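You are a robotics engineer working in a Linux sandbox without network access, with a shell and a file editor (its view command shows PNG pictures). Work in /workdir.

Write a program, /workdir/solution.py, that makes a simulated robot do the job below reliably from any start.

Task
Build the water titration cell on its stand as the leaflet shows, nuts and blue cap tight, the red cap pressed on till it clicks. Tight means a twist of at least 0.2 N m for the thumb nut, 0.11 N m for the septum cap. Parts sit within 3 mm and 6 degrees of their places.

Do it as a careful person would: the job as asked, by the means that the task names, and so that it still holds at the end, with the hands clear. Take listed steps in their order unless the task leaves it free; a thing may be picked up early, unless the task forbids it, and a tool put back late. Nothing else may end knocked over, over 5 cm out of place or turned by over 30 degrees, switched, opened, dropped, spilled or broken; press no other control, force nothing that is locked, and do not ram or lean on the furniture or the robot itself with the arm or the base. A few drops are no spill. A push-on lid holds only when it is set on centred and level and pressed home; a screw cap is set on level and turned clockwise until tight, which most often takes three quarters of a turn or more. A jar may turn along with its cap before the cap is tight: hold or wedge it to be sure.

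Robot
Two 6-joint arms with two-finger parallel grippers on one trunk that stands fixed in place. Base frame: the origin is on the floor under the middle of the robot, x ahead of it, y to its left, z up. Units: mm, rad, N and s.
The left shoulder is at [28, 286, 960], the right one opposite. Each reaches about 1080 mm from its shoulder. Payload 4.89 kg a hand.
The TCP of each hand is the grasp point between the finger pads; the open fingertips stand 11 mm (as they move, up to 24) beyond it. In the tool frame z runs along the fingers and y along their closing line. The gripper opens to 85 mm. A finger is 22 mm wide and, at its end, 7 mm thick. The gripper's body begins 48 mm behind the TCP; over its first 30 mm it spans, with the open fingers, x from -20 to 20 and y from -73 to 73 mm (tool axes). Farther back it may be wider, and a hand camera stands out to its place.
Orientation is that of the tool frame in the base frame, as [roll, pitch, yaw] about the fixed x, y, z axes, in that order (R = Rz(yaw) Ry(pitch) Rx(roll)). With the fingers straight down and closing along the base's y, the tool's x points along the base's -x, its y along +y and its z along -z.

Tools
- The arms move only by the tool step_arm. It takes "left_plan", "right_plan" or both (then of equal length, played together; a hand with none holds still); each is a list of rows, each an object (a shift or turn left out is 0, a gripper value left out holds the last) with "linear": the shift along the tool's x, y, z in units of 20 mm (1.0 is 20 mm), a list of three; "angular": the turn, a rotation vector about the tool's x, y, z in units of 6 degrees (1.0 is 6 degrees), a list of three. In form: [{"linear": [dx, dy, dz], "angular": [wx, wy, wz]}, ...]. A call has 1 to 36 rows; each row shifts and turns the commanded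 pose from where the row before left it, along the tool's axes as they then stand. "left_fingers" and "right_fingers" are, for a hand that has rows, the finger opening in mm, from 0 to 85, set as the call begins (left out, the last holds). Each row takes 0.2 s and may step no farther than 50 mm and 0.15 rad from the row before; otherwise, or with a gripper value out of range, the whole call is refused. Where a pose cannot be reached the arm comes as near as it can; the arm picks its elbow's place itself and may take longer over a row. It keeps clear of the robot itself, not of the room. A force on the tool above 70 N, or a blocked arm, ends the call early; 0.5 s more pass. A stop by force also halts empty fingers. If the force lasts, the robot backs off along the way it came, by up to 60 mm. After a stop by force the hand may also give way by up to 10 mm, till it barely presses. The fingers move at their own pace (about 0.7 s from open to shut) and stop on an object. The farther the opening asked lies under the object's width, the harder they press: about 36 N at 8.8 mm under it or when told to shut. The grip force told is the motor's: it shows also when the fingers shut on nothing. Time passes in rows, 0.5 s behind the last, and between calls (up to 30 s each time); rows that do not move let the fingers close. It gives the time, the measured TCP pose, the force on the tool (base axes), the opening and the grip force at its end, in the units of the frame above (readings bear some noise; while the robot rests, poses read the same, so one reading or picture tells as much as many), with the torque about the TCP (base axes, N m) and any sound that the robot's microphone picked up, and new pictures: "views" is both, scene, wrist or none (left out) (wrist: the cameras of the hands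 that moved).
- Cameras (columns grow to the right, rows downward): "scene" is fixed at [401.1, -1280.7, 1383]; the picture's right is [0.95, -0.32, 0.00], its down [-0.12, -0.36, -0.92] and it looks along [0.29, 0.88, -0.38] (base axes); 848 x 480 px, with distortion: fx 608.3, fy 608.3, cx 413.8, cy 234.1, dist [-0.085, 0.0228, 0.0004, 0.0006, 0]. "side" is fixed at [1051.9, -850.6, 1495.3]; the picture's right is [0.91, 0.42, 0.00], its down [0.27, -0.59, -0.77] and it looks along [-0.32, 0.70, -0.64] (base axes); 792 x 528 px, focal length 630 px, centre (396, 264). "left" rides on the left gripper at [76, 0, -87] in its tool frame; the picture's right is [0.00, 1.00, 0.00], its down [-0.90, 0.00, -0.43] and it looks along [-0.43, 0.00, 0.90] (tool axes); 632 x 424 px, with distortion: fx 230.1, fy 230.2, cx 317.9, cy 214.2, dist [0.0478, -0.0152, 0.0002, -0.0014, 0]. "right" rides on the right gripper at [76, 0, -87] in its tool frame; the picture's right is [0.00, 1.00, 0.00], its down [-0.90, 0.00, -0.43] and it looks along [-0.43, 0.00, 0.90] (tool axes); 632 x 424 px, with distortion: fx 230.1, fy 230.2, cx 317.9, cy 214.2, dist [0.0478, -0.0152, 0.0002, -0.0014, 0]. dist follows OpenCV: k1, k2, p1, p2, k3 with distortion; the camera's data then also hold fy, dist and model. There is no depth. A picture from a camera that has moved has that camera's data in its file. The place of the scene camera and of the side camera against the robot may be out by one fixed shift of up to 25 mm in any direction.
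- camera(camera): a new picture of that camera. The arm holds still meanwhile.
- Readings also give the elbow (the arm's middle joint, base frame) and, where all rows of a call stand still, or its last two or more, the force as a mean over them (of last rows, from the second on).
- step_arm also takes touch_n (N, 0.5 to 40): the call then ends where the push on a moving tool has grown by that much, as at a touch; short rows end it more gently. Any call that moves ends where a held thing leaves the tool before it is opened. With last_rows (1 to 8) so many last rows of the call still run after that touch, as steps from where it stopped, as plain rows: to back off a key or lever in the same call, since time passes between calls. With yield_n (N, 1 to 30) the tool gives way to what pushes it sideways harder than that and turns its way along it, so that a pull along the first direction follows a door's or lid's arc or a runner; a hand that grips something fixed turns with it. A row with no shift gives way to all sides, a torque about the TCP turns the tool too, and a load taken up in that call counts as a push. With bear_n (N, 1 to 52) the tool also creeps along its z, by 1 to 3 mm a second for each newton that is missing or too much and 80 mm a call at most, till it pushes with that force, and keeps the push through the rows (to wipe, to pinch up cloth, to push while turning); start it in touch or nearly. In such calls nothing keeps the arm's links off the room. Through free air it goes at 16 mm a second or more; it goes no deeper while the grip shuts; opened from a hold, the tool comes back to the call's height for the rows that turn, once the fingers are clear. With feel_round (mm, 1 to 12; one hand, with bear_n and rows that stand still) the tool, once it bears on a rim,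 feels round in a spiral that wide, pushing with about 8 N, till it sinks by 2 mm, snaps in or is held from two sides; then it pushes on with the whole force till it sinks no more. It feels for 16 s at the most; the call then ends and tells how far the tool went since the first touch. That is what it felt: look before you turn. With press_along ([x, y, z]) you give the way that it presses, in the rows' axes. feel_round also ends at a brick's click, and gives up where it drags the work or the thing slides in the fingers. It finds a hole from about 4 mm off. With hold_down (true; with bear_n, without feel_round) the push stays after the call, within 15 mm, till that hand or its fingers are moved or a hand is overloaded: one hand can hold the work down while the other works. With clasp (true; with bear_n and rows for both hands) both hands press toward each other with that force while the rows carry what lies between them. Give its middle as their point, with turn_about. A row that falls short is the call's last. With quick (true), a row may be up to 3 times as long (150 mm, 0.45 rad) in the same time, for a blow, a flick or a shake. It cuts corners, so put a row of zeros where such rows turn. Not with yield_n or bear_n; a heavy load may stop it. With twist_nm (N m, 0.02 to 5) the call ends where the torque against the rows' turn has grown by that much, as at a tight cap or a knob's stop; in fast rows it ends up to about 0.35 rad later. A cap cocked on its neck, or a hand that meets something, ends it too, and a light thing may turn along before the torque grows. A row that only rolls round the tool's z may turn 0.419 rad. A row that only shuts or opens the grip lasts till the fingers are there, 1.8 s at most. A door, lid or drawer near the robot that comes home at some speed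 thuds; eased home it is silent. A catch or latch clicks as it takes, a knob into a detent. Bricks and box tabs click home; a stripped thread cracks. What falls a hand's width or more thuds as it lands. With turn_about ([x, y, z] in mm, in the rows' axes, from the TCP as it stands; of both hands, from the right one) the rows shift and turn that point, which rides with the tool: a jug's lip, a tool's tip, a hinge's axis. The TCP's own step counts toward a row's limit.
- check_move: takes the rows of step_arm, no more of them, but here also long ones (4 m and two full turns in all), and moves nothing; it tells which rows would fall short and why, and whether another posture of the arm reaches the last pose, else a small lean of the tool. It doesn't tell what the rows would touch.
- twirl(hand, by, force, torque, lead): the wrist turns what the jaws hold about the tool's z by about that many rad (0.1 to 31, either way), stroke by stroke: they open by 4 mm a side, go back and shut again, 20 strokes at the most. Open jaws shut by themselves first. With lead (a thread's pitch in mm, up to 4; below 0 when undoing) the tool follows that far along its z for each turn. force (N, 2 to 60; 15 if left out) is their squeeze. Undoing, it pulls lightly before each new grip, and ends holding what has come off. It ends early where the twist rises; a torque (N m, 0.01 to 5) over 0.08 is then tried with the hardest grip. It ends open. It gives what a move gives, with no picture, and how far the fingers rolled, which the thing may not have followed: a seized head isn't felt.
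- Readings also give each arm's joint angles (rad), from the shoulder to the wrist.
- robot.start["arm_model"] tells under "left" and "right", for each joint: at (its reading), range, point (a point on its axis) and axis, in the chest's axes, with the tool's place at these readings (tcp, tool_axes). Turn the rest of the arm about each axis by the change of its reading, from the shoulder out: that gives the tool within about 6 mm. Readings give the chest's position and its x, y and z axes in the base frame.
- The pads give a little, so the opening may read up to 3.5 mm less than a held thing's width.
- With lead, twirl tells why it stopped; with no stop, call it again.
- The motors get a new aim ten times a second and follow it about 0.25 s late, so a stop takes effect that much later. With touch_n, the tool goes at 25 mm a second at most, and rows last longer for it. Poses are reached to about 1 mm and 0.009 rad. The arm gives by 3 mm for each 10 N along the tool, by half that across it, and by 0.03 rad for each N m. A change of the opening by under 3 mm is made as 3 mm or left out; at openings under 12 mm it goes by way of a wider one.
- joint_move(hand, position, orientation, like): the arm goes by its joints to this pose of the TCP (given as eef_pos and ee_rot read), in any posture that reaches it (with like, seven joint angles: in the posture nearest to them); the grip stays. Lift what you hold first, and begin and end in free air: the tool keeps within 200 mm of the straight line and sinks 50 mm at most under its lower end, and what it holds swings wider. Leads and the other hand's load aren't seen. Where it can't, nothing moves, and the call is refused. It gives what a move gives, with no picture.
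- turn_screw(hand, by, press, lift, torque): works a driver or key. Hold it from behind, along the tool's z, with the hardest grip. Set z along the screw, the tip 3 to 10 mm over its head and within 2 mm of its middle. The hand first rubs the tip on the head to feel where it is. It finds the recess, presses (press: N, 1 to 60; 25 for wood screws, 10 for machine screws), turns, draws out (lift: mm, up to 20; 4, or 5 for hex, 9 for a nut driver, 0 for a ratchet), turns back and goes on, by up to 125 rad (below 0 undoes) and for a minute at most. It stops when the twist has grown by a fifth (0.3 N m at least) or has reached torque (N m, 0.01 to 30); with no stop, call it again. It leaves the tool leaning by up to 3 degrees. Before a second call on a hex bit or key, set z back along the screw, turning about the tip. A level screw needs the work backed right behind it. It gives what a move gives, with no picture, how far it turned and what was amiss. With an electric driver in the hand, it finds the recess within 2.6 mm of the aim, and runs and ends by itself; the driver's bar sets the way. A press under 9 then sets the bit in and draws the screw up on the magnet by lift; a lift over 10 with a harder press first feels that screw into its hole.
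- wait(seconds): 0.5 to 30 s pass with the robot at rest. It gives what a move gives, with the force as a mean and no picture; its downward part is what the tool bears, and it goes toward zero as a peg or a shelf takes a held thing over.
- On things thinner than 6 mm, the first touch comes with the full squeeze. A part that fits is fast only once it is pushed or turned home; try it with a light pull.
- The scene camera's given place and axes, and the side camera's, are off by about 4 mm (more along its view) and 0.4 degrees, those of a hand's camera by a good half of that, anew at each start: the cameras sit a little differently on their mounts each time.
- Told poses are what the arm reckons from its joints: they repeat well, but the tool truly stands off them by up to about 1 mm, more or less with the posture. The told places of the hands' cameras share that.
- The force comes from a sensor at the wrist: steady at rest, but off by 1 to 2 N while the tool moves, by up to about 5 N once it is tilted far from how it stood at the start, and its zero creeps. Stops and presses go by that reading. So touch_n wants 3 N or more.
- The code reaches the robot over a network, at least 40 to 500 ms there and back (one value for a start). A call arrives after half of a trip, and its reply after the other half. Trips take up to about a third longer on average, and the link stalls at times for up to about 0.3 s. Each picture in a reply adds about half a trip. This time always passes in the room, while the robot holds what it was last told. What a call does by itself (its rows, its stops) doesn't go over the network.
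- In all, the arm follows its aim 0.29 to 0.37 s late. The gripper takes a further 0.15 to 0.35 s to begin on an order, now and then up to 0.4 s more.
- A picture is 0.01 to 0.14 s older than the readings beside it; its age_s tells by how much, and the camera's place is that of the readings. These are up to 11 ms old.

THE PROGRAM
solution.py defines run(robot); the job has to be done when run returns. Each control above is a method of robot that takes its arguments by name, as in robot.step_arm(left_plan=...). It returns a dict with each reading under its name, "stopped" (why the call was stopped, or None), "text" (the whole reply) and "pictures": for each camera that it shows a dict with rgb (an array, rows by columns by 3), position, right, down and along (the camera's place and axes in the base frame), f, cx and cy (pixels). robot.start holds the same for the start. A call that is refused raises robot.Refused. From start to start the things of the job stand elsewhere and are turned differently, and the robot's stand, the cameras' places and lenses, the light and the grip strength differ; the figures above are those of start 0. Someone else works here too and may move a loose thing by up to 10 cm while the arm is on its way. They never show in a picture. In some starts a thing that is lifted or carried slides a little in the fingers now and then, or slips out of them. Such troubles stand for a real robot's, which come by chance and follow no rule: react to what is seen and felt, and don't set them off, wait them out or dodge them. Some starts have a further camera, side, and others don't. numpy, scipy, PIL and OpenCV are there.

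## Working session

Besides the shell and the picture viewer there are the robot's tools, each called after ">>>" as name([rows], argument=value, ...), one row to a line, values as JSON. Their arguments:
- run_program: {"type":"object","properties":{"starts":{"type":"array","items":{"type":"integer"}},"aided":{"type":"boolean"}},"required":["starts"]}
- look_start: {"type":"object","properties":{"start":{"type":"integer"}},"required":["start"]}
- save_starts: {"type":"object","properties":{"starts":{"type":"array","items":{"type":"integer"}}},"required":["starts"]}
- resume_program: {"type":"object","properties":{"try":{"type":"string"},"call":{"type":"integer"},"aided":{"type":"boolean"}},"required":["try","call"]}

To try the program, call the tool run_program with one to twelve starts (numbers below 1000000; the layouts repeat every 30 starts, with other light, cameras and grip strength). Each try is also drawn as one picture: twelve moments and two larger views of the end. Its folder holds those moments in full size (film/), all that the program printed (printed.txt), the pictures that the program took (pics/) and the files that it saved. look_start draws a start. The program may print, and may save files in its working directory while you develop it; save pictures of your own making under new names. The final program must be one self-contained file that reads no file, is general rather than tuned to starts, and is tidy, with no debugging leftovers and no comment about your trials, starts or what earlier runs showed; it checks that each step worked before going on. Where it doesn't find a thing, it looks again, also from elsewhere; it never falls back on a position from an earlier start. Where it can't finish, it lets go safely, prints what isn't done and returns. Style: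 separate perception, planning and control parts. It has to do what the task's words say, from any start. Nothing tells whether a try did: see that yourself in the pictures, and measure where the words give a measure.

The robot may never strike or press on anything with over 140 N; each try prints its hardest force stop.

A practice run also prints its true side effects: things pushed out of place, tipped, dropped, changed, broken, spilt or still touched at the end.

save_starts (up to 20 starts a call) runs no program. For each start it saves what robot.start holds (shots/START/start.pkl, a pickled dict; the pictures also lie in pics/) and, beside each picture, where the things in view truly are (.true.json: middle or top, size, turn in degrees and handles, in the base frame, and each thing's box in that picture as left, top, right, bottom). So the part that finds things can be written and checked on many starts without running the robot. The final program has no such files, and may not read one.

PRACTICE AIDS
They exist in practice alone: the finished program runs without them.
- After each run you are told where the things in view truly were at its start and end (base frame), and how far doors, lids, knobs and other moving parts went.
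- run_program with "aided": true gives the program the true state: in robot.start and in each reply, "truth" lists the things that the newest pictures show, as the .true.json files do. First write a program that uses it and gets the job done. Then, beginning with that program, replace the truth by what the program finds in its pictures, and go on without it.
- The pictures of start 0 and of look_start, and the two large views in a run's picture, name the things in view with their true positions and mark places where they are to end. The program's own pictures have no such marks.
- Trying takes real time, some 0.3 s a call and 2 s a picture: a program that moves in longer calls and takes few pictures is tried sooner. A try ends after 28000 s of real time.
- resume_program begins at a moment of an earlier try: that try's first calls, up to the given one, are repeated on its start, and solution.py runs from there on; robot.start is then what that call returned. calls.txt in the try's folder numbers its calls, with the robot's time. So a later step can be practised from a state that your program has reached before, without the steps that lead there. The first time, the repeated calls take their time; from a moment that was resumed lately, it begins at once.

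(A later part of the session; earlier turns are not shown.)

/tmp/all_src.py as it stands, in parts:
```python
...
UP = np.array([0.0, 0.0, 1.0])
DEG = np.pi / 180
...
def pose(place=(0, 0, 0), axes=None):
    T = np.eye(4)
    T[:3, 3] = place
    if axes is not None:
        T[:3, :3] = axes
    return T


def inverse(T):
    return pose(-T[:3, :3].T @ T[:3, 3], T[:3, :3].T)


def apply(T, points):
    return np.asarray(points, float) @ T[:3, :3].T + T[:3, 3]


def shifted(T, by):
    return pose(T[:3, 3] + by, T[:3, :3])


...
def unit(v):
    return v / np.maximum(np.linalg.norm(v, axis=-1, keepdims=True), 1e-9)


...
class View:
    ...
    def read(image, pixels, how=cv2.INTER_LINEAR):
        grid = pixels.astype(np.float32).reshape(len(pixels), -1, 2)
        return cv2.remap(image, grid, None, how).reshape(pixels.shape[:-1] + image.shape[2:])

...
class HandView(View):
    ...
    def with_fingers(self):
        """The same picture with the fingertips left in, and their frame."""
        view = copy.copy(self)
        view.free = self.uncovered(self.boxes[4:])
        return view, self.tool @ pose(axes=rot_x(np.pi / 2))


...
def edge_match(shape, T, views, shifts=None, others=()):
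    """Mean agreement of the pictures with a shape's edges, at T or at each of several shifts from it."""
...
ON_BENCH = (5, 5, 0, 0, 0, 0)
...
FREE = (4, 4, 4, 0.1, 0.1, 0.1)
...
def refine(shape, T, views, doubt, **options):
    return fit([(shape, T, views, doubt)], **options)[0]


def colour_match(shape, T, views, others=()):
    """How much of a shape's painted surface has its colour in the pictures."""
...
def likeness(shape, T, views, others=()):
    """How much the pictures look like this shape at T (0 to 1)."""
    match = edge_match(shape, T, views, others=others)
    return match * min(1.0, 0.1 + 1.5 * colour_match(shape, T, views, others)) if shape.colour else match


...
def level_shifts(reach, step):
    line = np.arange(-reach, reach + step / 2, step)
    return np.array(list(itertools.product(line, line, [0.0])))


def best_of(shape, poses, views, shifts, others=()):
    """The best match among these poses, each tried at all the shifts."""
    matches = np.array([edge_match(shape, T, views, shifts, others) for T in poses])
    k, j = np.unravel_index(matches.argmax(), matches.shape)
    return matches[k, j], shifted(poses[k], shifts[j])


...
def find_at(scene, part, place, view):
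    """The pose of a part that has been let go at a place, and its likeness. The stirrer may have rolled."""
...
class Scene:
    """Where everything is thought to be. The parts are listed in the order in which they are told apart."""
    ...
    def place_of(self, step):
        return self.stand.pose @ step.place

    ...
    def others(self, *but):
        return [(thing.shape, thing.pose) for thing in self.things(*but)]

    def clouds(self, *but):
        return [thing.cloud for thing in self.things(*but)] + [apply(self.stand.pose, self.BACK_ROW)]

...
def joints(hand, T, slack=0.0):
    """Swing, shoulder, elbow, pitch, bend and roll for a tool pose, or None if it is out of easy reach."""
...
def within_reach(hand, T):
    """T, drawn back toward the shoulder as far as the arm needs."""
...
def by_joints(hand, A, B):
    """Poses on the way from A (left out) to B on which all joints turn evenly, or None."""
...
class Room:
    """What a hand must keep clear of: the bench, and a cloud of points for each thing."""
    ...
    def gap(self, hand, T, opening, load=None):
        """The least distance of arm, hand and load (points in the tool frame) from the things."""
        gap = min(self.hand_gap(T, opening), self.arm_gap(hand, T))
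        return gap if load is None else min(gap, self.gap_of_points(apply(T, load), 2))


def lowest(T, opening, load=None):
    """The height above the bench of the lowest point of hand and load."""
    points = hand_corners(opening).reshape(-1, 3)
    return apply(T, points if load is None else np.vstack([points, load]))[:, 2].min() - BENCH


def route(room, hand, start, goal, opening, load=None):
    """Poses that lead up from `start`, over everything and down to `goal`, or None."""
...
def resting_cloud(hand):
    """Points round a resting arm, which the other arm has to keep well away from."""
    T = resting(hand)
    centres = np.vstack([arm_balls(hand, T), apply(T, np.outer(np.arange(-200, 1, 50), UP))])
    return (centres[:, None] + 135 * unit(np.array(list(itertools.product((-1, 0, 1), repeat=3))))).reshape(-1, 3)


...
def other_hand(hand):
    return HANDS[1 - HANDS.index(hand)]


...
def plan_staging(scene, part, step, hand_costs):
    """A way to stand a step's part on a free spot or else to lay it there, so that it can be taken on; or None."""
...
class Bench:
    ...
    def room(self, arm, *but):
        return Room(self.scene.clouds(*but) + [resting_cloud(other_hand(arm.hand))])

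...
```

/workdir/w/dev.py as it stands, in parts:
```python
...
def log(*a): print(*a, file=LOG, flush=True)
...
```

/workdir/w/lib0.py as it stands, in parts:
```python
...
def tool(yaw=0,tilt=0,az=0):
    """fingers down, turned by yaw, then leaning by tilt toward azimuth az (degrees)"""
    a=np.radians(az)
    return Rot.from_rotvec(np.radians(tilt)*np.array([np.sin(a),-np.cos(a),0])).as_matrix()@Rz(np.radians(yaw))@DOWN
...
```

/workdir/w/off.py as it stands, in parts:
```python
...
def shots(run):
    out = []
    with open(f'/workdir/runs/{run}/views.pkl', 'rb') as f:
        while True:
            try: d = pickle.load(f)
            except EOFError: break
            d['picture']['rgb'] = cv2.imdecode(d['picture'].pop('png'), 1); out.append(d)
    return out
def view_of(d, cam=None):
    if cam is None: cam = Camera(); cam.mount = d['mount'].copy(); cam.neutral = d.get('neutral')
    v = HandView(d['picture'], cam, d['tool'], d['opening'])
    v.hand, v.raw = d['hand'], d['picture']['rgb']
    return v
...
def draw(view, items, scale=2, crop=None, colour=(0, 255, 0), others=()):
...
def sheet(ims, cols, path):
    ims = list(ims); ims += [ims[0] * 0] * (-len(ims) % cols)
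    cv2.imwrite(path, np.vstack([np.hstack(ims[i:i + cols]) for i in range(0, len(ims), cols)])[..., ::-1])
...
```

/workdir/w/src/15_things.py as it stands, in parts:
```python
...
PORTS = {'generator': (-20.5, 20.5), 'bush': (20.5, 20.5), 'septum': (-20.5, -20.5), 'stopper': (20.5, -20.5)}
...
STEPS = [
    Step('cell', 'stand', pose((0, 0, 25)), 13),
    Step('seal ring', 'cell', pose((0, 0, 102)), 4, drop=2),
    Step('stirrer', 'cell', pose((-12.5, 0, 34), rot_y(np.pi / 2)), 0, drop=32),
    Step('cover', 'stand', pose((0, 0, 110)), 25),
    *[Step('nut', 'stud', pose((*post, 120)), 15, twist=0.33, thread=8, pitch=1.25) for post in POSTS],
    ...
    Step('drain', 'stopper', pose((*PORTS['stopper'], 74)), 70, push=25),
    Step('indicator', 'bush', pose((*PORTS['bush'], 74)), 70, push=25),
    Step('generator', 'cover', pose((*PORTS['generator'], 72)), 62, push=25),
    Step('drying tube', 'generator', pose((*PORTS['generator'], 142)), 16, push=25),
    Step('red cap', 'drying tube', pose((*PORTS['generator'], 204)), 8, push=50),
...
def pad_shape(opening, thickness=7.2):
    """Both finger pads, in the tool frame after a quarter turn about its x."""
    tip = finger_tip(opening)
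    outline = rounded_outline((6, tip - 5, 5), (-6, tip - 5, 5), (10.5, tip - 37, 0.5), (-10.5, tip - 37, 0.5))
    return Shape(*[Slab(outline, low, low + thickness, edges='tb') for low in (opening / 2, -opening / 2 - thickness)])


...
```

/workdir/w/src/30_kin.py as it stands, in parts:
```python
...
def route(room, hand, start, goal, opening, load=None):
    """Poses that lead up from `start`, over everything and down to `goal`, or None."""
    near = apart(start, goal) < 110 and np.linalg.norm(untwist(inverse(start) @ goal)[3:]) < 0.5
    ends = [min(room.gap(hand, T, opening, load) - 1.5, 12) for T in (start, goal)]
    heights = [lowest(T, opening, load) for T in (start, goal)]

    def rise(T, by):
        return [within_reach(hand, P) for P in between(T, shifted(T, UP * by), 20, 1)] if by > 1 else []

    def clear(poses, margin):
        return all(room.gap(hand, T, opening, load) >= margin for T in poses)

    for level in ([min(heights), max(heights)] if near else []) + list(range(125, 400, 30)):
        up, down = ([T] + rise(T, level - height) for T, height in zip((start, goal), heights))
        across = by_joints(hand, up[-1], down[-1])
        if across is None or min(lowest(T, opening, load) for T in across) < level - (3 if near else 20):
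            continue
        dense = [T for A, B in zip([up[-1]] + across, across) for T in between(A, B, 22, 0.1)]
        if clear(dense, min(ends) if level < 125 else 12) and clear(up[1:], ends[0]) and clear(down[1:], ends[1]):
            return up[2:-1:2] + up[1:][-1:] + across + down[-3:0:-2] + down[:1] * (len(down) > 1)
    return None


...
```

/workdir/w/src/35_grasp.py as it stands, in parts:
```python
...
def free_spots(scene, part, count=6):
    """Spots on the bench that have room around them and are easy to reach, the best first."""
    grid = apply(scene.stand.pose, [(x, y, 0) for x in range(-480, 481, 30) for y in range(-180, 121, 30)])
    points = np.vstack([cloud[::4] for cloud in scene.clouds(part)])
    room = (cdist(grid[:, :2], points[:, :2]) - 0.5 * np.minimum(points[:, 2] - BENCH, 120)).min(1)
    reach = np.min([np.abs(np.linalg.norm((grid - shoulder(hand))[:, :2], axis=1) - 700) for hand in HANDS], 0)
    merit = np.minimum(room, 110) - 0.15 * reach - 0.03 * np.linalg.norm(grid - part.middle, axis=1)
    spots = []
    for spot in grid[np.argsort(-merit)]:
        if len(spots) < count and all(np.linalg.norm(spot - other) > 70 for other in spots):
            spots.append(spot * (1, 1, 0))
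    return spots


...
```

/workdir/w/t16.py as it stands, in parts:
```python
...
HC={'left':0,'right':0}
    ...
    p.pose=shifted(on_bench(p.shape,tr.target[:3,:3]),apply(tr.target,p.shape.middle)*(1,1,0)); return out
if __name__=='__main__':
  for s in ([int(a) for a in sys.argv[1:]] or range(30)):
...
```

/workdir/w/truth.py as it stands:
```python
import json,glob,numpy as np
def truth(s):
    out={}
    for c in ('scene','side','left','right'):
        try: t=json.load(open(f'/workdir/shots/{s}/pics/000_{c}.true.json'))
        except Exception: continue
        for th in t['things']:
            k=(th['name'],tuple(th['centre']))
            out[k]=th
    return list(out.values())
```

```bash
cd /workdir/w && cat > aim.py <<'EOF'
import re,sys,glob,numpy as np
np.set_printoptions(precision=2,suppress=True,linewidth=200)
rows={}
for d in sorted(sum([glob.glob(f'/workdir/runs/{r}_start*') for r in sys.argv[1:]],[])):
    marks=[];felt=False;left=None
    for l in open(d+'/log.txt'):
        if 'in hand' in l: marks=[];felt=False
        m=re.match(r'   mark \[(.*)\] (\S+) (\S+)',l)
        if m: marks.append((np.array(m[1].split(),float),float(m[2]),float(m[3])))
        if 'LEFT after' in l: felt=True
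        m=re.match(r'   AIM (.*) (left|right) yaw (\S+) vision \[(.*?)\] final \[(.*?)\] force \[(.*?)\]',l)
        if m and marks:
            v,f,F=[np.array(x.split(),float) for x in m.groups()[3:]]
            rows.setdefault(m[1],[]).append((d.split('start')[1],m[2][0],int(m[3]),marks[0][0],v,f-0.15*F[:2],felt,marks[0][1],marks[-1][2]))
for k,R in rows.items():
    if k in('stirrer','seal ring'): continue
    e=lambda g:np.array([np.linalg.norm(g(r)-r[5]) for r in R])
    print(f'{k:12} n{len(R)} felt {sum(r[6] for r in R)} prior {e(lambda r:0).mean():.2f}/{e(lambda r:0).max():.1f} mark1 {e(lambda r:r[3]).mean():.2f}/{e(lambda r:r[3]).max():.1f} vision {e(lambda r:r[4]).mean():.2f}/{e(lambda r:r[4]).max():.1f} half {e(lambda r:r[4]/2).mean():.2f}/{e(lambda r:r[4]/2).max():.1f}')
for k in ('cover','nut','bush'):
    for r in rows[k]: print(k,*r)
EOF
python3 aim.py 020; grep -h -E "mark|SIGHT seal" ../runs/020_start*/log.txt | grep -B2 "SIGHT seal" | grep -v "^--" | paste - - - | cut -c1-150
```

```text
cell         n11 felt 2 prior 1.70/9.0 mark1 1.55/9.3 vision 1.55/9.3 half 1.55/9.1
cover        n8 felt 2 prior 0.78/1.8 mark1 0.82/2.5 vision 0.82/2.5 half 0.64/1.7
nut          n16 felt 4 prior 1.19/2.5 mark1 0.83/2.3 vision 0.83/2.1 half 0.75/1.8
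septum       n8 felt 0 prior 1.08/2.3 mark1 0.39/0.6 vision 0.39/0.6 half 0.64/1.2
blue cap     n8 felt 0 prior 1.11/2.6 mark1 0.78/1.6 vision 0.74/1.1 half 0.83/1.5
stopper      n8 felt 8 prior 1.33/2.0 mark1 1.00/2.4 vision 1.00/2.4 half 1.14/2.2
bush         n7 felt 7 prior 1.94/3.8 mark1 1.69/3.3 vision 1.69/3.3 half 1.80/3.5
drain        n7 felt 0 prior 1.05/1.6 mark1 0.72/1.2 vision 0.86/1.5 half 0.86/1.5
indicator    n7 felt 4 prior 0.89/1.7 mark1 0.91/1.6 vision 1.00/1.5 half 0.85/1.5
generator    n7 felt 6 prior 1.17/1.9 mark1 0.83/1.4 vision 0.83/1.4 half 0.93/1.7
drying tube  n4 felt 0 prior 1.08/1.5 mark1 1.12/1.4 vision 0.54/0.9 half 0.67/1.1
red cap      n4 felt 0 prior 1.21/2.4 mark1 1.19/1.8 vision 0.39/0.5 half 0.66/1.3
cover 12 l -135 [-0.04  2.72] [-0.04  2.72] [0.58 0.29] True 1.46 0.62
cover 13 l 135 [ 0.57 -0.64] [ 0.57 -0.64] [-0.23 -0.31] False -0.09 0.76
cover 17 l 136 [0.46 0.06] [0.46 0.06] [ 0.87 -0.06] False -0.0 0.75
cover 18 l 135 [ 0.67 -0.36] [ 0.67 -0.36] [ 0.48 -0.18] False -0.1 0.8
cover 27 l -135 [ 1.1  -0.18] [ 1.1  -0.18] [ 0.9  -0.13] False -0.13 0.48
cover 3 l 135 [-0.08 -0.36] [-0.08 -0.36] [ 0.08 -0.22] False -0.06 0.78
cover 7 r 135 [ 0.26 -0.03] [ 0.26 -0.03] [0.73 1.62] True -0.11 0.78
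cover 8 l 136 [-0.24 -1.15] [-0.24 -1.15] [ 0.01 -0.91] False -0.1 0.75
nut 12 l -150 [0.91 0.32] [0.47 0.83] [0.7 0.9] False -0.28 0.31
nut 12 r -121 [0.09 1.47] [0.09 1.47] [0.24 0.61] True 0.03 0.14
nut 13 r -105 [-0.64 -1.36] [-0.64 -1.36] [-1.25 -0.76] False -0.2 0.23
nut 13 r -119 [-0.86 -0.25] [-0.86 -0.25] [-1.17 -0.65] False -0.16 0.23
nut 17 l -150 [0.49 0.61] [0.5  1.14] [0.12 0.73] False 0.28 0.36
nut 17 r -119 [0.73 1.45] [0.7  1.44] [0.01 0.14] True 0.68 0.28
nut 18 r -105 [ 0.76 -1.07] [ 0.07 -1.35] [-0.13 -0.6 ] False -0.32 0.41
nut 18 r -120 [-0.47 -0.42] [-0.47 -0.42] [-0.45 -0.41] False -0.11 0.22
nut 27 l -150 [1.08 0.18] [1.08 0.18] [0.67 0.33] False -0.1 0.24
nut 27 r -120 [0.16 0.84] [0.06 1.31] [0.92 0.42] False -0.04 0.32
nut 3 l -150 [-0.01  1.72] [0.63 1.28] [0.58 1.72] False -0.15 0.38
nut 3 r -120 [-0.97  1.05] [-1.73  1.36] [-1.36  0.64] False 0.13 0.27
nut 7 r -120 [-0.07  2.23] [0.05 3.  ] [0.45 2.45] False 0.08 0.32
nut 7 r -120 [-2.19  0.67] [-2.06  0.9 ] [-0.05  1.45] True -2.28 0.38
nut 8 l -150 [-0.62 -0.34] [-0.62 -0.34] [-0.84 -0.87] False 0.44 0.2
nut 8 l -150 [0.3  0.52] [0.25 0.44] [1.74 1.09] True 0.15 0.34
bush 12 r -165 [0.09 0.29] [0.09 0.29] [-2.8  -0.87] True -0.21 0.71
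bush 13 l 165 [ 0.52 -0.29] [ 0.52 -0.29] [ 0.98 -1.04] True -0.0 0.69
bush 17 r -165 [0.23 0.43] [0.23 0.43] [0.6  0.38] True 0.4 0.71
bush 18 r -165 [ 0.24 -0.52] [ 0.24 -0.52] [1.12 0.47] True -0.21 0.68
bush 27 r -165 [ 0.63 -0.54] [ 0.63 -0.54] [3.69 0.72] True -0.14 0.71
bush 3 r -150 [-0.67  0.79] [-0.67  0.79] [-1.74  1.14] True 0.26 0.76
bush 8 l 166 [-0.3  -0.59] [-0.3  -0.59] [ 1.42 -0.38] True 0.02 0.7
   mark [0.41 0.46] 0.16 0.43	   mark [1.78 0.45] 0.16 0.51	   SIGHT seal ring [ 3.42 -0.05  0.  ] 0.92 0
   mark [ 0.44 -0.18] 0.26 0.61	   mark [1.38 0.45] 0.26 0.73	   SIGHT seal ring [-1.28 -0.48  0.  ] 0.93 0
   mark [0.83 0.29] 0.17 0.55	   mark [1.29 0.57] 0.17 0.73	   SIGHT seal ring [ 0.79 -0.89  0.  ] 0.92 0
   mark [0.65 0.13] 0.21 0.63	   mark [ 0.86 -0.21] 0.21 0.66	   SIGHT seal ring [-1.05 -0.47  0.  ] 0.92 0
   mark [1.35 0.21] 0.53 0.6	   mark [1.72 0.84] 0.53 0.76	   SIGHT seal ring [-0.84 -1.07  0.  ] 0.92 0
   mark [ 0.24 -0.29] 0.22 0.54	   mark [ 1.36 -0.48] 0.22 0.77	   SIGHT seal ring [0.31 0.43 0.  ] 0.89 0
   mark [0.43 0.31] 0.14 0.59	   mark [0.82 1.4 ] 0.14 0.7	   SIGHT seal ring [-1.39 -1.56  0.  ] 0.92 0
   mark [0.35 0.57] 0.11 0.56	   mark [1.61 1.37] 0.11 0.6	   SIGHT seal ring [ 0.27 -1.02  0.  ] 0.93 0
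   mark [-0.26  0.49] 0.12 0.59	   mark [ 1.26 -0.34] 0.12 0.65	   SIGHT seal ring [-0.27  0.5   0.  ] 0.92 0
   mark [ 0.09 -0.07] 0.04 0.62	   mark [ 0.79 -0.17] 0.04 0.73	   SIGHT seal ring [-0.56  0.34  0.  ] 0.91 0
```

```bash
cd /workdir/w && cat >> off.py <<'EOF'
def state(run, tag):
    L=[l for l in open(f'/workdir/runs/{run}/state.txt') if f"'tag': '{tag}'" in l][-1]
    def rich(x):
        if isinstance(x, dict): return np.array(x['nd']) if 'nd' in x else {k: rich(v) for k, v in x.items()}
        return [rich(v) for v in x] if isinstance(x, list) else x
    st=rich(eval(L)); sc=Scene()
    for t,d in zip((sc.stand, sc.leaflet, sc.holder, *sc.parts), st['things']): t.__dict__.update(d)
    return sc
EOF
cat > t24.py <<'EOF'
from t16 import *
for run,tag,kind in (('020_start6','survey','stopper'),('020_start9','survey','bush'),('020_start13','done12','drying tube'),('020_start7','done8','bush')):
    sc=state(run,tag); p=sc[kind]; st=next(s for s in STEPS if s.kind==kind)
    tr=plan_staging(sc,p,st,HC); A=shifted(tr.source@tr.hold,UP*15); B=shifted(tr.target@tr.hold,UP*25)
    load=apply(inverse(tr.hold),p.shape.cloud); room=Room(sc.clouds(p)+[resting_cloud(other_hand(tr.hand))])
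    print(run,tr.hand,A[:3,3],B[:3,3],joints(tr.hand,A),joints(tr.hand,B),route(room,tr.hand,A,B,20,load) is not None)
    for level in (125,185,245,335):
        a,b=[within_reach(tr.hand,shifted(T,UP*(level-lowest(T,20,load)))) for T in (A,B)]
        ac=by_joints(tr.hand,a,b)
        if ac is None: print('  ',level,'none',joints(tr.hand,a,4),joints(tr.hand,b,4)); continue
        print('  ',level,'low',round(min(lowest(T,20,load) for T in ac)),'gap',round(min(room.gap(tr.hand,T,20,load) for T in ac)))
EOF
python3 t24.py
```

```text
020_start6 left [ 572.56 -219.61  781.37] [781.39 470.71 791.67] [-0.79  0.97  1.56 -0.77  1.75  0.19] [0.36 1.19 0.61 0.74 1.28 0.3 ] False
   125 low 41 gap -1
   185 low 107 gap -2
   245 low 172 gap 16
   335 low 266 gap 16
020_start9 left [742.95 123.76 781.27] [604.09 147.2  792.07] [-0.22  0.86  1.84 -0.78  1.54 -0.03] [-0.24  0.94  1.09  0.79  1.57 -0.  ] False
   125 low 37 gap 16
   185 low 101 gap 16
   245 low 166 gap 16
   335 low 266 gap 16
020_start13 right [ 865.82 -106.21  782.58] [749.74 299.   825.36] [ 0.04  1.06  1.04 -0.05  0.93  1.66] [ 0.64  1.23  0.9  -0.9   1.46 -0.09] False
   125 low 95 gap -2
   185 low 154 gap -2
   245 low 214 gap 16
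   335 low 304 gap 16
020_start7 right [ 684.26 -279.99  781.45] [ 713.9  -291.7   795.32] [ 0.23  0.78  1.96 -0.55  2.18  0.75] [-0.01  1.    0.94  0.66  1.58 -0.01] False
   125 low 57 gap 16
   185 low 125 gap 16
   245 low 194 gap 16
   335 low 299 gap 16
```

```bash
cd /workdir/w && python3 - <<'EOF'
def sub(path, old, new):
    s=open(path).read(); assert s.count(old)==1, (path, old[:50], s.count(old)); open(path,'w').write(s.replace(old,new))
sub('src/30_kin.py', """        if across is None or min(lowest(T, opening, load) for T in across) < level - (3 if near else 20):
            continue
""", """        if across is None:
            continue
        across = [within_reach(hand, shifted(T, UP * max(0, level - lowest(T, opening, load))))
                  for T in across[:-1]] + across[-1:]
""")
sub('src/35_grasp.py', "0.03 * np.linalg.norm(grid - part.middle, axis=1)", "0.07 * np.linalg.norm(grid - part.middle, axis=1)")
sub('src/15_things.py', "pose((*PORTS['bush'], 74)), 70", "pose((*PORTS['bush'], 76)), 68")
sub('src/15_things.py', "pose((*PORTS['generator'], 72)), 62", "pose((*PORTS['generator'], 74.3)), 60")
sub('src/15_things.py', "pose((*PORTS['generator'], 142)), 16", "pose((*PORTS['generator'], 142)), 18")
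EOF
python3 t24.py | grep 020
cat > t25.py <<'EOF'
from t16 import *
def scene_at(d):
    sc=Scene(); L=list(d['things'])
    for t in (sc.stand,sc.leaflet,sc.holder,*sc.parts):
        for i,(k,T,f,ih) in enumerate(L):
            if k==t.kind: t.pose,t.fitted,t.in_hand=T,f,ih; del L[i]; break
    return sc
def shot_before(run,key):
    n=None
    for l in open(f'/workdir/runs/{run}/log.txt'):
        if l.startswith('   shot'): n=int(l.split()[1])
        if key in l: yield n
if __name__=='__main__':
  ims=[]
  for s in (0,3,7,8,12,13,17,18,22,27):
    run=f'020_start{s}'; D={d['n']:d for d in shots(run)}; out=f'{s}:'
    for key in ('SIGHT stirrer','SIGHT seal'):
        d=D[next(shot_before(run,key))]; sc=scene_at(d); v=view_of(d); p=sc['stirrer']; place=sc.place_of(STEPS[2]); oth=sc.others(p)
        T,m=find_at(sc,p,place,v); out+=f" like {m:.2f} edge {edge_match(p.shape,T,[v],others=oth):.2f} col {colour_match(p.shape,T,[v],oth):.2f} |"
        if 'stir' in key: ims.append(draw(v,[(p.shape,T)],4,(apply(place,p.shape.middle),36)))
    p=sc['seal ring']; place=sc.place_of(STEPS[1]); oth=sc.others(p)
    T=refine(p.shape,find_at(sc,p,place,v)[0],[v],FREE,others=oth,reaches=(3,2,1.5,1.5))
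    C=refine(sc['cell'].shape,sc['cell'].pose,[v],ON_BENCH,others=[(p.shape,T)],reaches=(4,3,2,1.5))
    print(out,'ring',T[:3,3]-place[:3,3],'tilt',round(np.arccos(T[2,2])/DEG,1),'cell',(C-sc['cell'].pose)[:2,3])
  sheet(ims,5,'a.png')
EOF
python3 t25.py
```

```text
020_start6 right [ 571.06 -225.19  781.37] [ 660.3  -421.19  791.67] [ 0.17  0.74  2.38 -0.78  1.69  0.12] [-0.36  0.83  1.32  0.73  1.25  0.34] True
020_start9 left [742.95 123.76 781.27] [634.13 147.25 792.07] [-0.22  0.86  1.84 -0.78  1.54 -0.03] [-0.23  1.01  0.96  0.79  1.57 -0.  ] True
020_start13 right [ 865.82 -106.21  782.58] [749.74 299.   825.36] [ 0.04  1.06  1.04 -0.05  0.93  1.66] [ 0.64  1.23  0.9  -0.9   1.46 -0.09] True
020_start7 right [ 684.26 -279.99  781.45] [ 713.9  -291.7   795.32] [ 0.23  0.78  1.96 -0.55  2.18  0.75] [-0.01  1.    0.94  0.66  1.58 -0.01] True
0: like 0.14 edge 0.51 col 0.11 | like 0.03 edge 0.34 col 0.00 | ring [ 2.68 -0.29  1.35] tilt 0.9 cell [1.45 0.61]
3: like 0.30 edge 0.55 col 0.31 | like 0.03 edge 0.34 col 0.00 | ring [ 1.9   0.37 -0.26] tilt 0.6 cell [1.6  0.94]
7: like 0.26 edge 0.64 col 0.20 | like 0.04 edge 0.40 col 0.00 | ring [0.9  0.26 0.15] tilt 0.4 cell [ 0.95 -0.34]
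8: like 0.24 edge 0.51 col 0.25 | like 0.04 edge 0.43 col 0.00 | ring [ 0.17  0.11 -0.13] tilt 0.9 cell [ 0.23 -0.55]
12: like 0.16 edge 0.53 col 0.14 | like 0.04 edge 0.39 col 0.00 | ring [0.04 0.01 0.4 ] tilt 0.0 cell [1.27 0.78]
13: like 0.30 edge 0.56 col 0.29 | like 0.04 edge 0.42 col 0.00 | ring [1.45 0.04 0.43] tilt 1.5 cell [ 1.52 -0.07]
17: like 0.23 edge 0.44 col 0.28 | like 0.04 edge 0.44 col 0.00 | ring [-0.35 -0.74  0.23] tilt 0.7 cell [ 0.73 -0.21]
18: like 0.31 edge 0.48 col 0.36 | like 0.04 edge 0.37 col 0.00 | ring [ 0.67 -0.03 -0.33] tilt 1.2 cell [-0.23 -0.12]
22: like 0.12 edge 0.45 col 0.12 | like 0.04 edge 0.42 col 0.00 | ring [ 1.42 -0.1  -0.11] tilt 0.8 cell [ 1.3  -0.78]
27: like 0.25 edge 0.51 col 0.26 | like 0.03 edge 0.35 col 0.00 | ring [-0.72 -0.13  0.44] tilt 0.4 cell [0.5  0.66]
```

View /workdir/w/a.png

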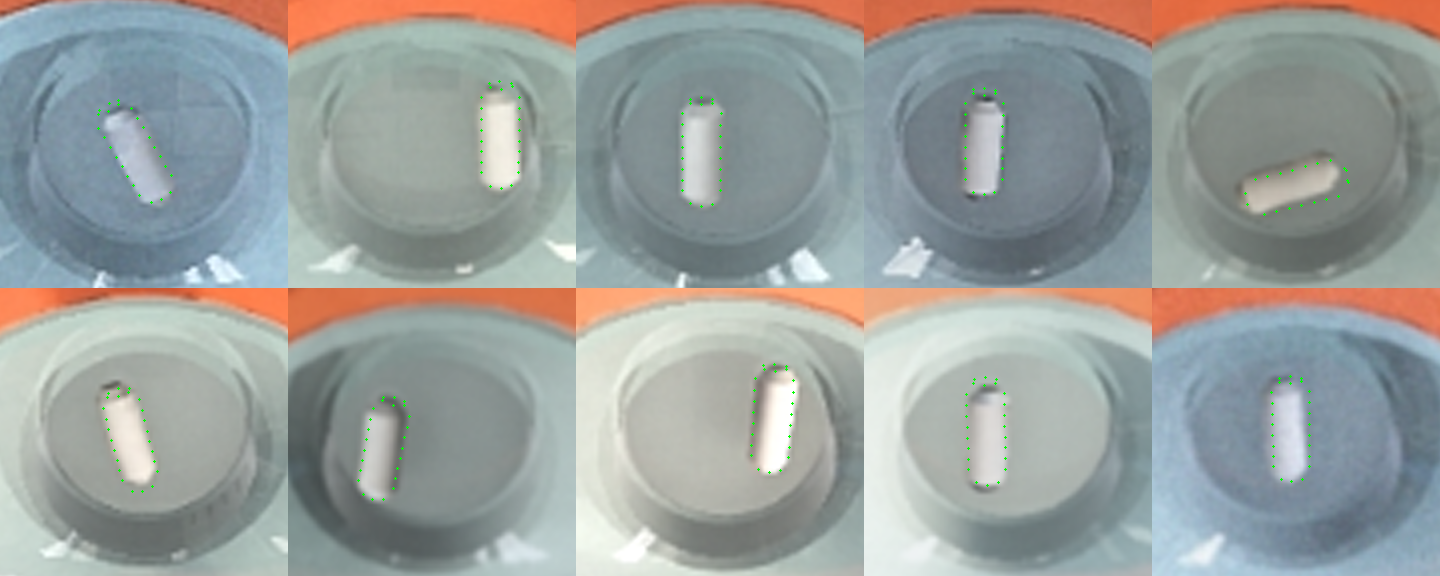

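```bash
cd /workdir/w && cat > t26.py <<'EOF'
from t25 import *
ims=[]
for s in (0,3,7,8,12,13,17,18,22,27):
    run=f'020_start{s}'; D={d['n']:d for d in shots(run)}; out=f'{s}:'
    n=next(shot_before(run,'SIGHT seal')); d=D[n-1]; sc=scene_at(d); v=view_of(d); p=sc['seal ring']; T=d['tool']@p.in_hand
    d2=D[n]; v2=view_of(d2); place=sc.place_of(STEPS[1]); S=refine(p.shape,find_at(sc,p,place,v2)[0],[v2],FREE,others=sc.others(p),reaches=(3,2,1.5,1.5))
    vf,frame=v.with_fingers(); fingers=[(pad_shape(v.opening,13),frame)]
    axes=np.column_stack([unit(np.cross(v.tool[:3,1],UP)),v.tool[:3,1],UP])
    for dz in (0,2):
        P=refine(p.shape,T,[vf],(1+dz,0.5+dz,dz,.03,.03,.03),others=fingers,axes=axes,reaches=(6,4,2.5,1.5,1.5))
        rel=(P[:2,3]-d['tool'][:2,3])-(S[:2,3]-d2['tool'][:2,3])
        out+=f" | {(P[:3,3]-T[:3,3])@axes} tilt {np.arccos(P[2,2])/DEG:.1f} like {likeness(p.shape,P,[vf],fingers):.2f} vs after {rel}"
    print(out)
    if s in (0,3,7): ims.append(draw(v,[(p.shape,P),(sc['cell'].shape,sc['cell'].pose)],2,(sc['cell'].pose[:3,3]+UP*85,150),others=[(p.shape,P)])); ims.append(draw(v2,[(sc['cell'].shape,sc['cell'].pose)],2,(sc['cell'].pose[:3,3]+UP*75,150),others=[(p.shape,S)]))
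sheet(ims[::2]+ims[1::2],3,'a.png')
EOF
python3 t26.py
```

```text
0: | [0.27 0.37 0.  ] tilt 3.0 like 0.57 vs after [0.   0.87] | [ 1.11  0.18 -0.41] tilt 3.3 like 0.63 vs after [0.64 0.28]
3: | [ 1.41  0.48 -0.  ] tilt 0.3 like 0.86 vs after [0.9  0.32] | [1.6  0.64 0.17] tilt 0.9 like 0.85 vs after [1.13 0.44]
7: | [ 1.19 -0.02  0.  ] tilt 0.9 like 0.85 vs after [-0.1  -0.83] | [1.08 0.23 0.42] tilt 0.7 like 0.85 vs after [-0.21 -0.58]
8: | [-0.17  0.54  0.  ] tilt 0.3 like 0.81 vs after [ 0.56 -0.48] | [-0.24  0.71  0.24] tilt 0.1 like 0.81 vs after [ 0.5  -0.31]
12: | [ 0.36  0.36 -0.  ] tilt 0.9 like 0.85 vs after [1.34 0.61] | [ 0.02 -0.11  0.9 ] tilt 0.4 like 0.85 vs after [0.82 0.37]
13: | [ 1.36 -0.18  0.  ] tilt 0.3 like 0.83 vs after [-0.01  0.76] | [ 1.46 -0.22 -0.  ] tilt 0.2 like 0.83 vs after [0.08 0.7 ]
17: | [1.2  0.23 0.  ] tilt 0.9 like 0.84 vs after [1.   0.89] | [1.24 0.26 0.08] tilt 0.7 like 0.84 vs after [1.05 0.9 ]
18: | [1.39 0.07 0.  ] tilt 1.0 like 0.84 vs after [0.78 1.16] | [ 1.5   0.15 -0.21] tilt 1.1 like 0.85 vs after [0.92 1.17]
22: | [ 0.89  0.09 -0.  ] tilt 0.6 like 0.80 vs after [-0.16 -0.55] | [ 0.97 -0.25 -0.93] tilt 1.4 like 0.81 vs after [-0.07 -0.88]
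27: | [-0.37  0.45 -0.  ] tilt 0.8 like 0.84 vs after [1.31 1.  ] | [-0.26  0.87 -0.29] tilt 0.6 like 0.84 vs after [1.61 1.3 ]
```

View /workdir/w/a.png

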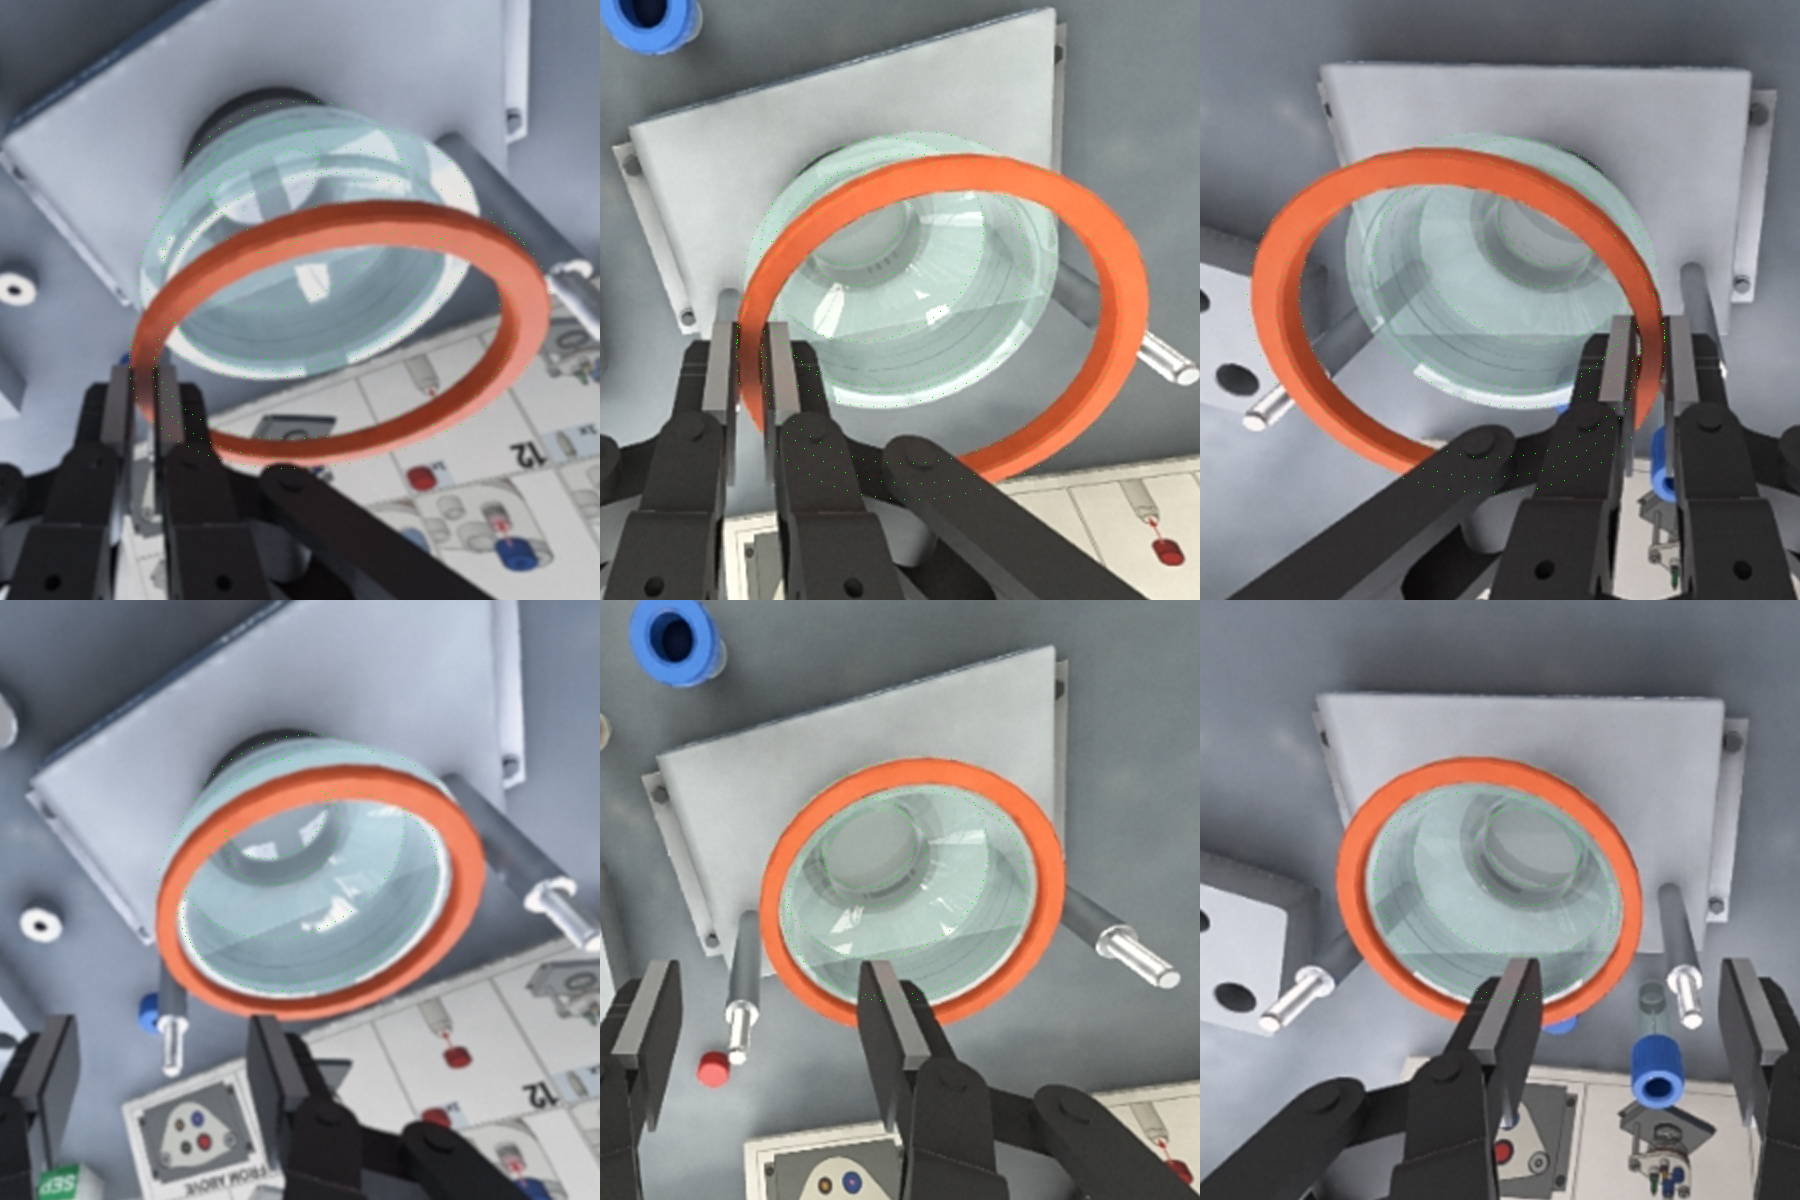

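```bash
cd /workdir/w && cat > t27.py <<'EOF'
from t25 import *
for s in (0,3,7,8,12,13,17,18,22,27):
    run=f'020_start{s}'; D={d['n']:d for d in shots(run)}; out=f'{s}:'
    n=next(shot_before(run,'SIGHT seal')); m=next(shot_before(run,'SIGHT stirrer'))
    for k in (n,m-1,m):
        d=D[k]; sc=scene_at(d); v=view_of(d); p=sc['seal ring']; place=sc.place_of(STEPS[1]); oth=sc.others(p,sc['stirrer'])
        best=[]
        for z in (0,2,4):
            T=best_of(p.shape,[shifted(place,UP*z)],[v],level_shifts(4.5,1.5),oth)[1]
            T=refine(p.shape,T,[v],FREE,others=oth,reaches=(3,2,1.5,1.5)); best.append((likeness(p.shape,T,[v],oth),T))
        l,T=max(best,key=lambda b:b[0])
        out+=f" | {T[:3,3]-place[:3,3]} tilt {np.arccos(T[2,2])/DEG:.1f} like {l:.2f}"
    print(out)
EOF
python3 t27.py; grep -h "LEFT cover\|LEFT cell" ../runs/020_start*/log.txt | tr '\n' ' '
```

```text
0: | [ 3.75 -0.2   2.24] tilt 2.5 like 0.93 | [3.04 0.18 2.63] tilt 2.6 like 0.91 | [3.02 0.07 2.51] tilt 2.6 like 0.91
3: | [ 1.87  0.38 -0.19] tilt 0.7 like 0.93 | [-0.06 -0.17  0.61] tilt 1.3 like 0.92 | [ 0.24 -0.25  0.1 ] tilt 1.0 like 0.93
7: | [0.89 0.26 0.15] tilt 0.4 like 0.92 | [0.06 1.61 0.34] tilt 1.4 like 0.91 | [-0.36  1.69 -0.52] tilt 1.0 like 0.91
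8: | [ 0.18  0.1  -0.12] tilt 0.9 like 0.91 | [-1.22 -0.13 -0.02] tilt 0.6 like 0.91 | [-1.37  0.05  0.31] tilt 0.7 like 0.90
12: | [0.03 0.01 0.41] tilt 0.0 like 0.92 | [-0.95 -0.05 -0.16] tilt 1.4 like 0.91 | [-0.94 -0.05 -0.06] tilt 1.4 like 0.92
13: | [ 2.25 -0.22 -0.96] tilt 0.6 like 0.93 | [1.35 0.71 0.79] tilt 0.3 like 0.92 | [ 1.42  0.63 -0.55] tilt 0.6 like 0.92
17: | [-0.35 -0.75  0.2 ] tilt 0.6 like 0.92 | [-0.45  0.94 -0.69] tilt 0.6 like 0.87 | [-0.41  0.73 -0.85] tilt 1.1 like 0.90
18: | [ 0.64 -0.01 -0.23] tilt 1.2 like 0.92 | [ 1.46 -0.3  -1.28] tilt 0.8 like 0.91 | [ 1.39 -0.07 -1.11] tilt 0.3 like 0.92
22: | [ 1.96  0.2  -0.52] tilt 1.4 like 0.89 | [1.23 0.07 0.79] tilt 2.4 like 0.90 | [ 1.2   0.22 -1.01] tilt 1.0 like 0.89
27: | [-0.74 -0.11  0.49] tilt 0.4 like 0.92 | [-1.68 -0.18  0.3 ] tilt 1.1 like 0.89 | [-1.77 -0.13  0.34] tilt 1.0 like 0.89
   LEFT cell 1.0 of 13    LEFT cell 1.1 of 13    LEFT cover 25.0 of 25    LEFT cell 1.5 of 13    LEFT cover 0.7 of 25    LEFT cell 12.3 of 13    LEFT cell 11.5 of 13    LEFT cover 0.1 of 25    LEFT cell 2.0 of 13    LEFT cover 0.6 of 25    LEFT cell 1.8 of 13    LEFT cell 1.5 of 13    LEFT cover 0.9 of 25    LEFT cell 1.7 of 13    LEFT cover 0.6 of 25    LEFT cell 1.6 of 13    LEFT cover 21.7 of 25    LEFT cell 1.4 of 13    LEFT cover 0.0 of 25 
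```

```bash
cd /workdir/runs && sed -n '/PLAN cell/,/SIGHT cell/p' 020_start12/log.txt | cut -c1-260 | grep -v "touch_n': 6"; echo; grep -B3 -A25 "TROUBLE the left" 020_start12/log.txt | grep -E "TROUBLE|locate|PLAN|left the tool|shot" | cut -c1-200; echo; grep -h -B3 "not where it was" 020_start22/log.txt 020_start13/log.txt | grep -E "seen|TROUBLE"; grep -h "   seen" 020_start*/log.txt | sed -E 's/   seen (.*) \[.*\] (.*)/\1:\2/' | sort -t: -k1,1 -k2n | awk -F: '{a[$1]=a[$1]" "$2} END{for(k in a) print k":"a[k]}' | cut -c1-110
```

```text
PLAN cell right 1.7 tilt [0, 0] hold [ 0.   48.3  86.58] 21.5
   #22 66s r [654.2 111.7 871.8] off [-2.4  0.1  0.2] F [0.3 0.3 0.2] T [-0.08  0.06  0.02] w 21.1 0.1 {'fingers': 21.5}  
   shot 10
   seen cell [-0.24  0.3  -0.  ] 0.71
   #26 72s r [656.7 112.5 830.7] off [ 0.3 -0.4  0.1] F [0.1 0.4 0.5] T [-0.05  0.    0.02] w 21.1 0.1 {'touch_n': 4}  
   #27 73s r [656.8 112.5 826.9] off [ 0.4 -0.4  0.4] F [ 0.6 -0.2  0.3] T [0.02 0.05 0.03] w 21.1 0.0 {'touch_n': 3}  
   #28 76s r [656.7 112.4 827.1] off [ 0.3 -0.5  0.6] F [ 0.2 -0.3  0.7] T [-0.05 -0.07  0.02] w 11.5 32.7 {'fingers': 0.0}  
   #29 77s r [656.5 112.7 841.6] off [ 0.1 -0.2  0.1] F [-0.2 -0.1 -1.9] T [0.07 0.02 0.  ] w 11.5 33.2   
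   #30 82s r [707.8 -33.4 890.7] off [ 0.2 -0.1  0.6] F [ 0.   0.4 -1.8] T [ 0.    0.   -0.01] w 11.5 32.6   
   shot 11
   in hand [array([-0.3,  1.2, -0. ]), array([ 0.7,  0.2, -2. ])] [array([ 0.4,  0.5, -0. ]), array([ 0.1, -0.1,  0. ])] [0.59 0.59]
   mark [0.68 0.68] -0.44 0.43
   #32 84s r [708.  -33.5 868.4] off [ 0.2 -0.1 -0.1] F [-0.4  0.  -1.6] T [ 0.08 -0.05  0.  ] w 11.5 32.7 {'touch_n': 4}  
   #33 87s r [708.3 -33.5 853.1] off [ 0.5 -0.1  5.3] F [-0.5  0.5 -1.4] T [ 0.03 -0.09  0.01] w 11.5 32.6 {'touch_n': 4} stopped in row 9 (right hand): touch 
   #34 88s r [708.4 -33.5 852.9] off [0.1 0.  5.1] F [-0.3  0.2  0.3] T [ 0.02 -0.05  0.01] w 11.5 32.6 {'touch_n': 4} stopped in row 4 (right hand): touch 
   LEFT cell 1.1 of 13
   AIM cell right yaw -165 vision [0.68 0.68] final [0.71 0.31] force [-0.35 -0.16  2.07]
   #35 90s r [708.4 -33.5 852.9] off [0. 0. 0.] F [-0.4  0.3  0.4] T [-0.01 -0.17  0.01] w 17.2 0.1 {'fingers': 17.5}  
   #36 92s r [707.9 -33.5 898.2] off [-0.5  0.   0.3] F [-0.3  0.1 -0.6] T [ 0.01 -0.04 -0.01] w 17.2 0.0   
   #37 95s r [707.9 -33.5 898.1] off [ 0.   0.  -0.1] F [-0.3  0.1 -0.7] T [ 0.01 -0.02  0.  ] w 49.9 0.1 {'fingers': 50.0}  
   shot 12
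   SIGHT cell [ 0.17 -0.02  0.  ] 0.65 0

   #47 119s l [760.8  22.3 926.1] off [ 66.7 147.   25.6] F [ 0.   0.3 -0.6] T [-0.03  0.01  0.  ] w 0.0 23.5  stopped in row 12 (left hand): the held thing left the tool ['heard: thud']
TROUBLE the left arm did not get through: stopped in row 12 (left hand): the held thing left the tool; the commanded pose is now the measured one
   shot 14
   shot 15
   shot 16
   locate stirrer [(0.59, array([841., 220., 744.]), 0.0), (0.15, array([945., 249., 745.]), -0.0)]
   locate seal ring [(0.95, array([809., 187., 740.]), 1.0)]
PLAN seal ring left 3.0 tilt [0, 0] hold [  0.   -51.3   27.45] 17.5
   shot 17
   shot 18

   seen cell [-2.12  0.9   0.01] 0.0
TROUBLE the cell is not where it was
   seen stirrer [ 0.12 -1.8   0.  ] 0.26
TROUBLE the stirrer is not where it was
   seen stirrer [ 0.18 -1.22  0.  ] 0.27
TROUBLE the stirrer is not where it was
   seen stirrer [ 0.02  0.16 -0.  ] 0.12
TROUBLE the stirrer is not where it was
   seen nut [-0.05 -0.94  0.  ] -0.0
TROUBLE the nut is not where it was
red cap: 0.78 0.78 0.8 0.83
generator: 0.59 0.59 0.6 0.69 0.69 0.72 0.72
drain: 0.37 0.38 0.51 0.52 0.53 0.56 0.59
seal ring: 0.91 0.92 0.92 0.92 0.93 0.93 0.93 0.93 0.93 0.94 0.94
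nut: -0.0 0.63 0.63 0.65 0.65 0.66 0.67 0.68 0.68 0.68 0.68 0.69 0.69 0.7 0.7 0.7 0.7 0.72
cell: 0.0 0.67 0.71 0.72 0.73 0.75 0.76 0.78 0.78 0.8 0.81
drying tube: 0.33 0.34 0.4 0.47 0.47 0.47 0.47 0.48 0.48 0.57 0.58 0.58 0.58 0.58 0.58 0.59 0.61 0.61 0.61 0.6
bush: 0.43 0.47 0.52 0.6 0.62 0.62 0.63 0.63 0.63 0.63 0.64 0.64 0.64 0.66 0.67 0.67 0.68 0.7 0.72 0.72 0.73 0
stopper: 0.64 0.64 0.65 0.66 0.67 0.67 0.67 0.68 0.68 0.69 0.69 0.69 0.69 0.71 0.74
stirrer: 0.12 0.26 0.27 0.57 0.58 0.6 0.61 0.61 0.64 0.64 0.64 0.64 0.65 0.69
septum: 0.52 0.6 0.63 0.67 0.7 0.7 0.7 0.73
cover: 0.6 0.62 0.71 0.73 0.73 0.74 0.76 0.85
indicator: 0.46 0.47 0.49 0.49 0.51 0.52 0.53
blue cap: 0.72 0.74 0.74 0.75 0.77 0.8 0.81 0.82
```

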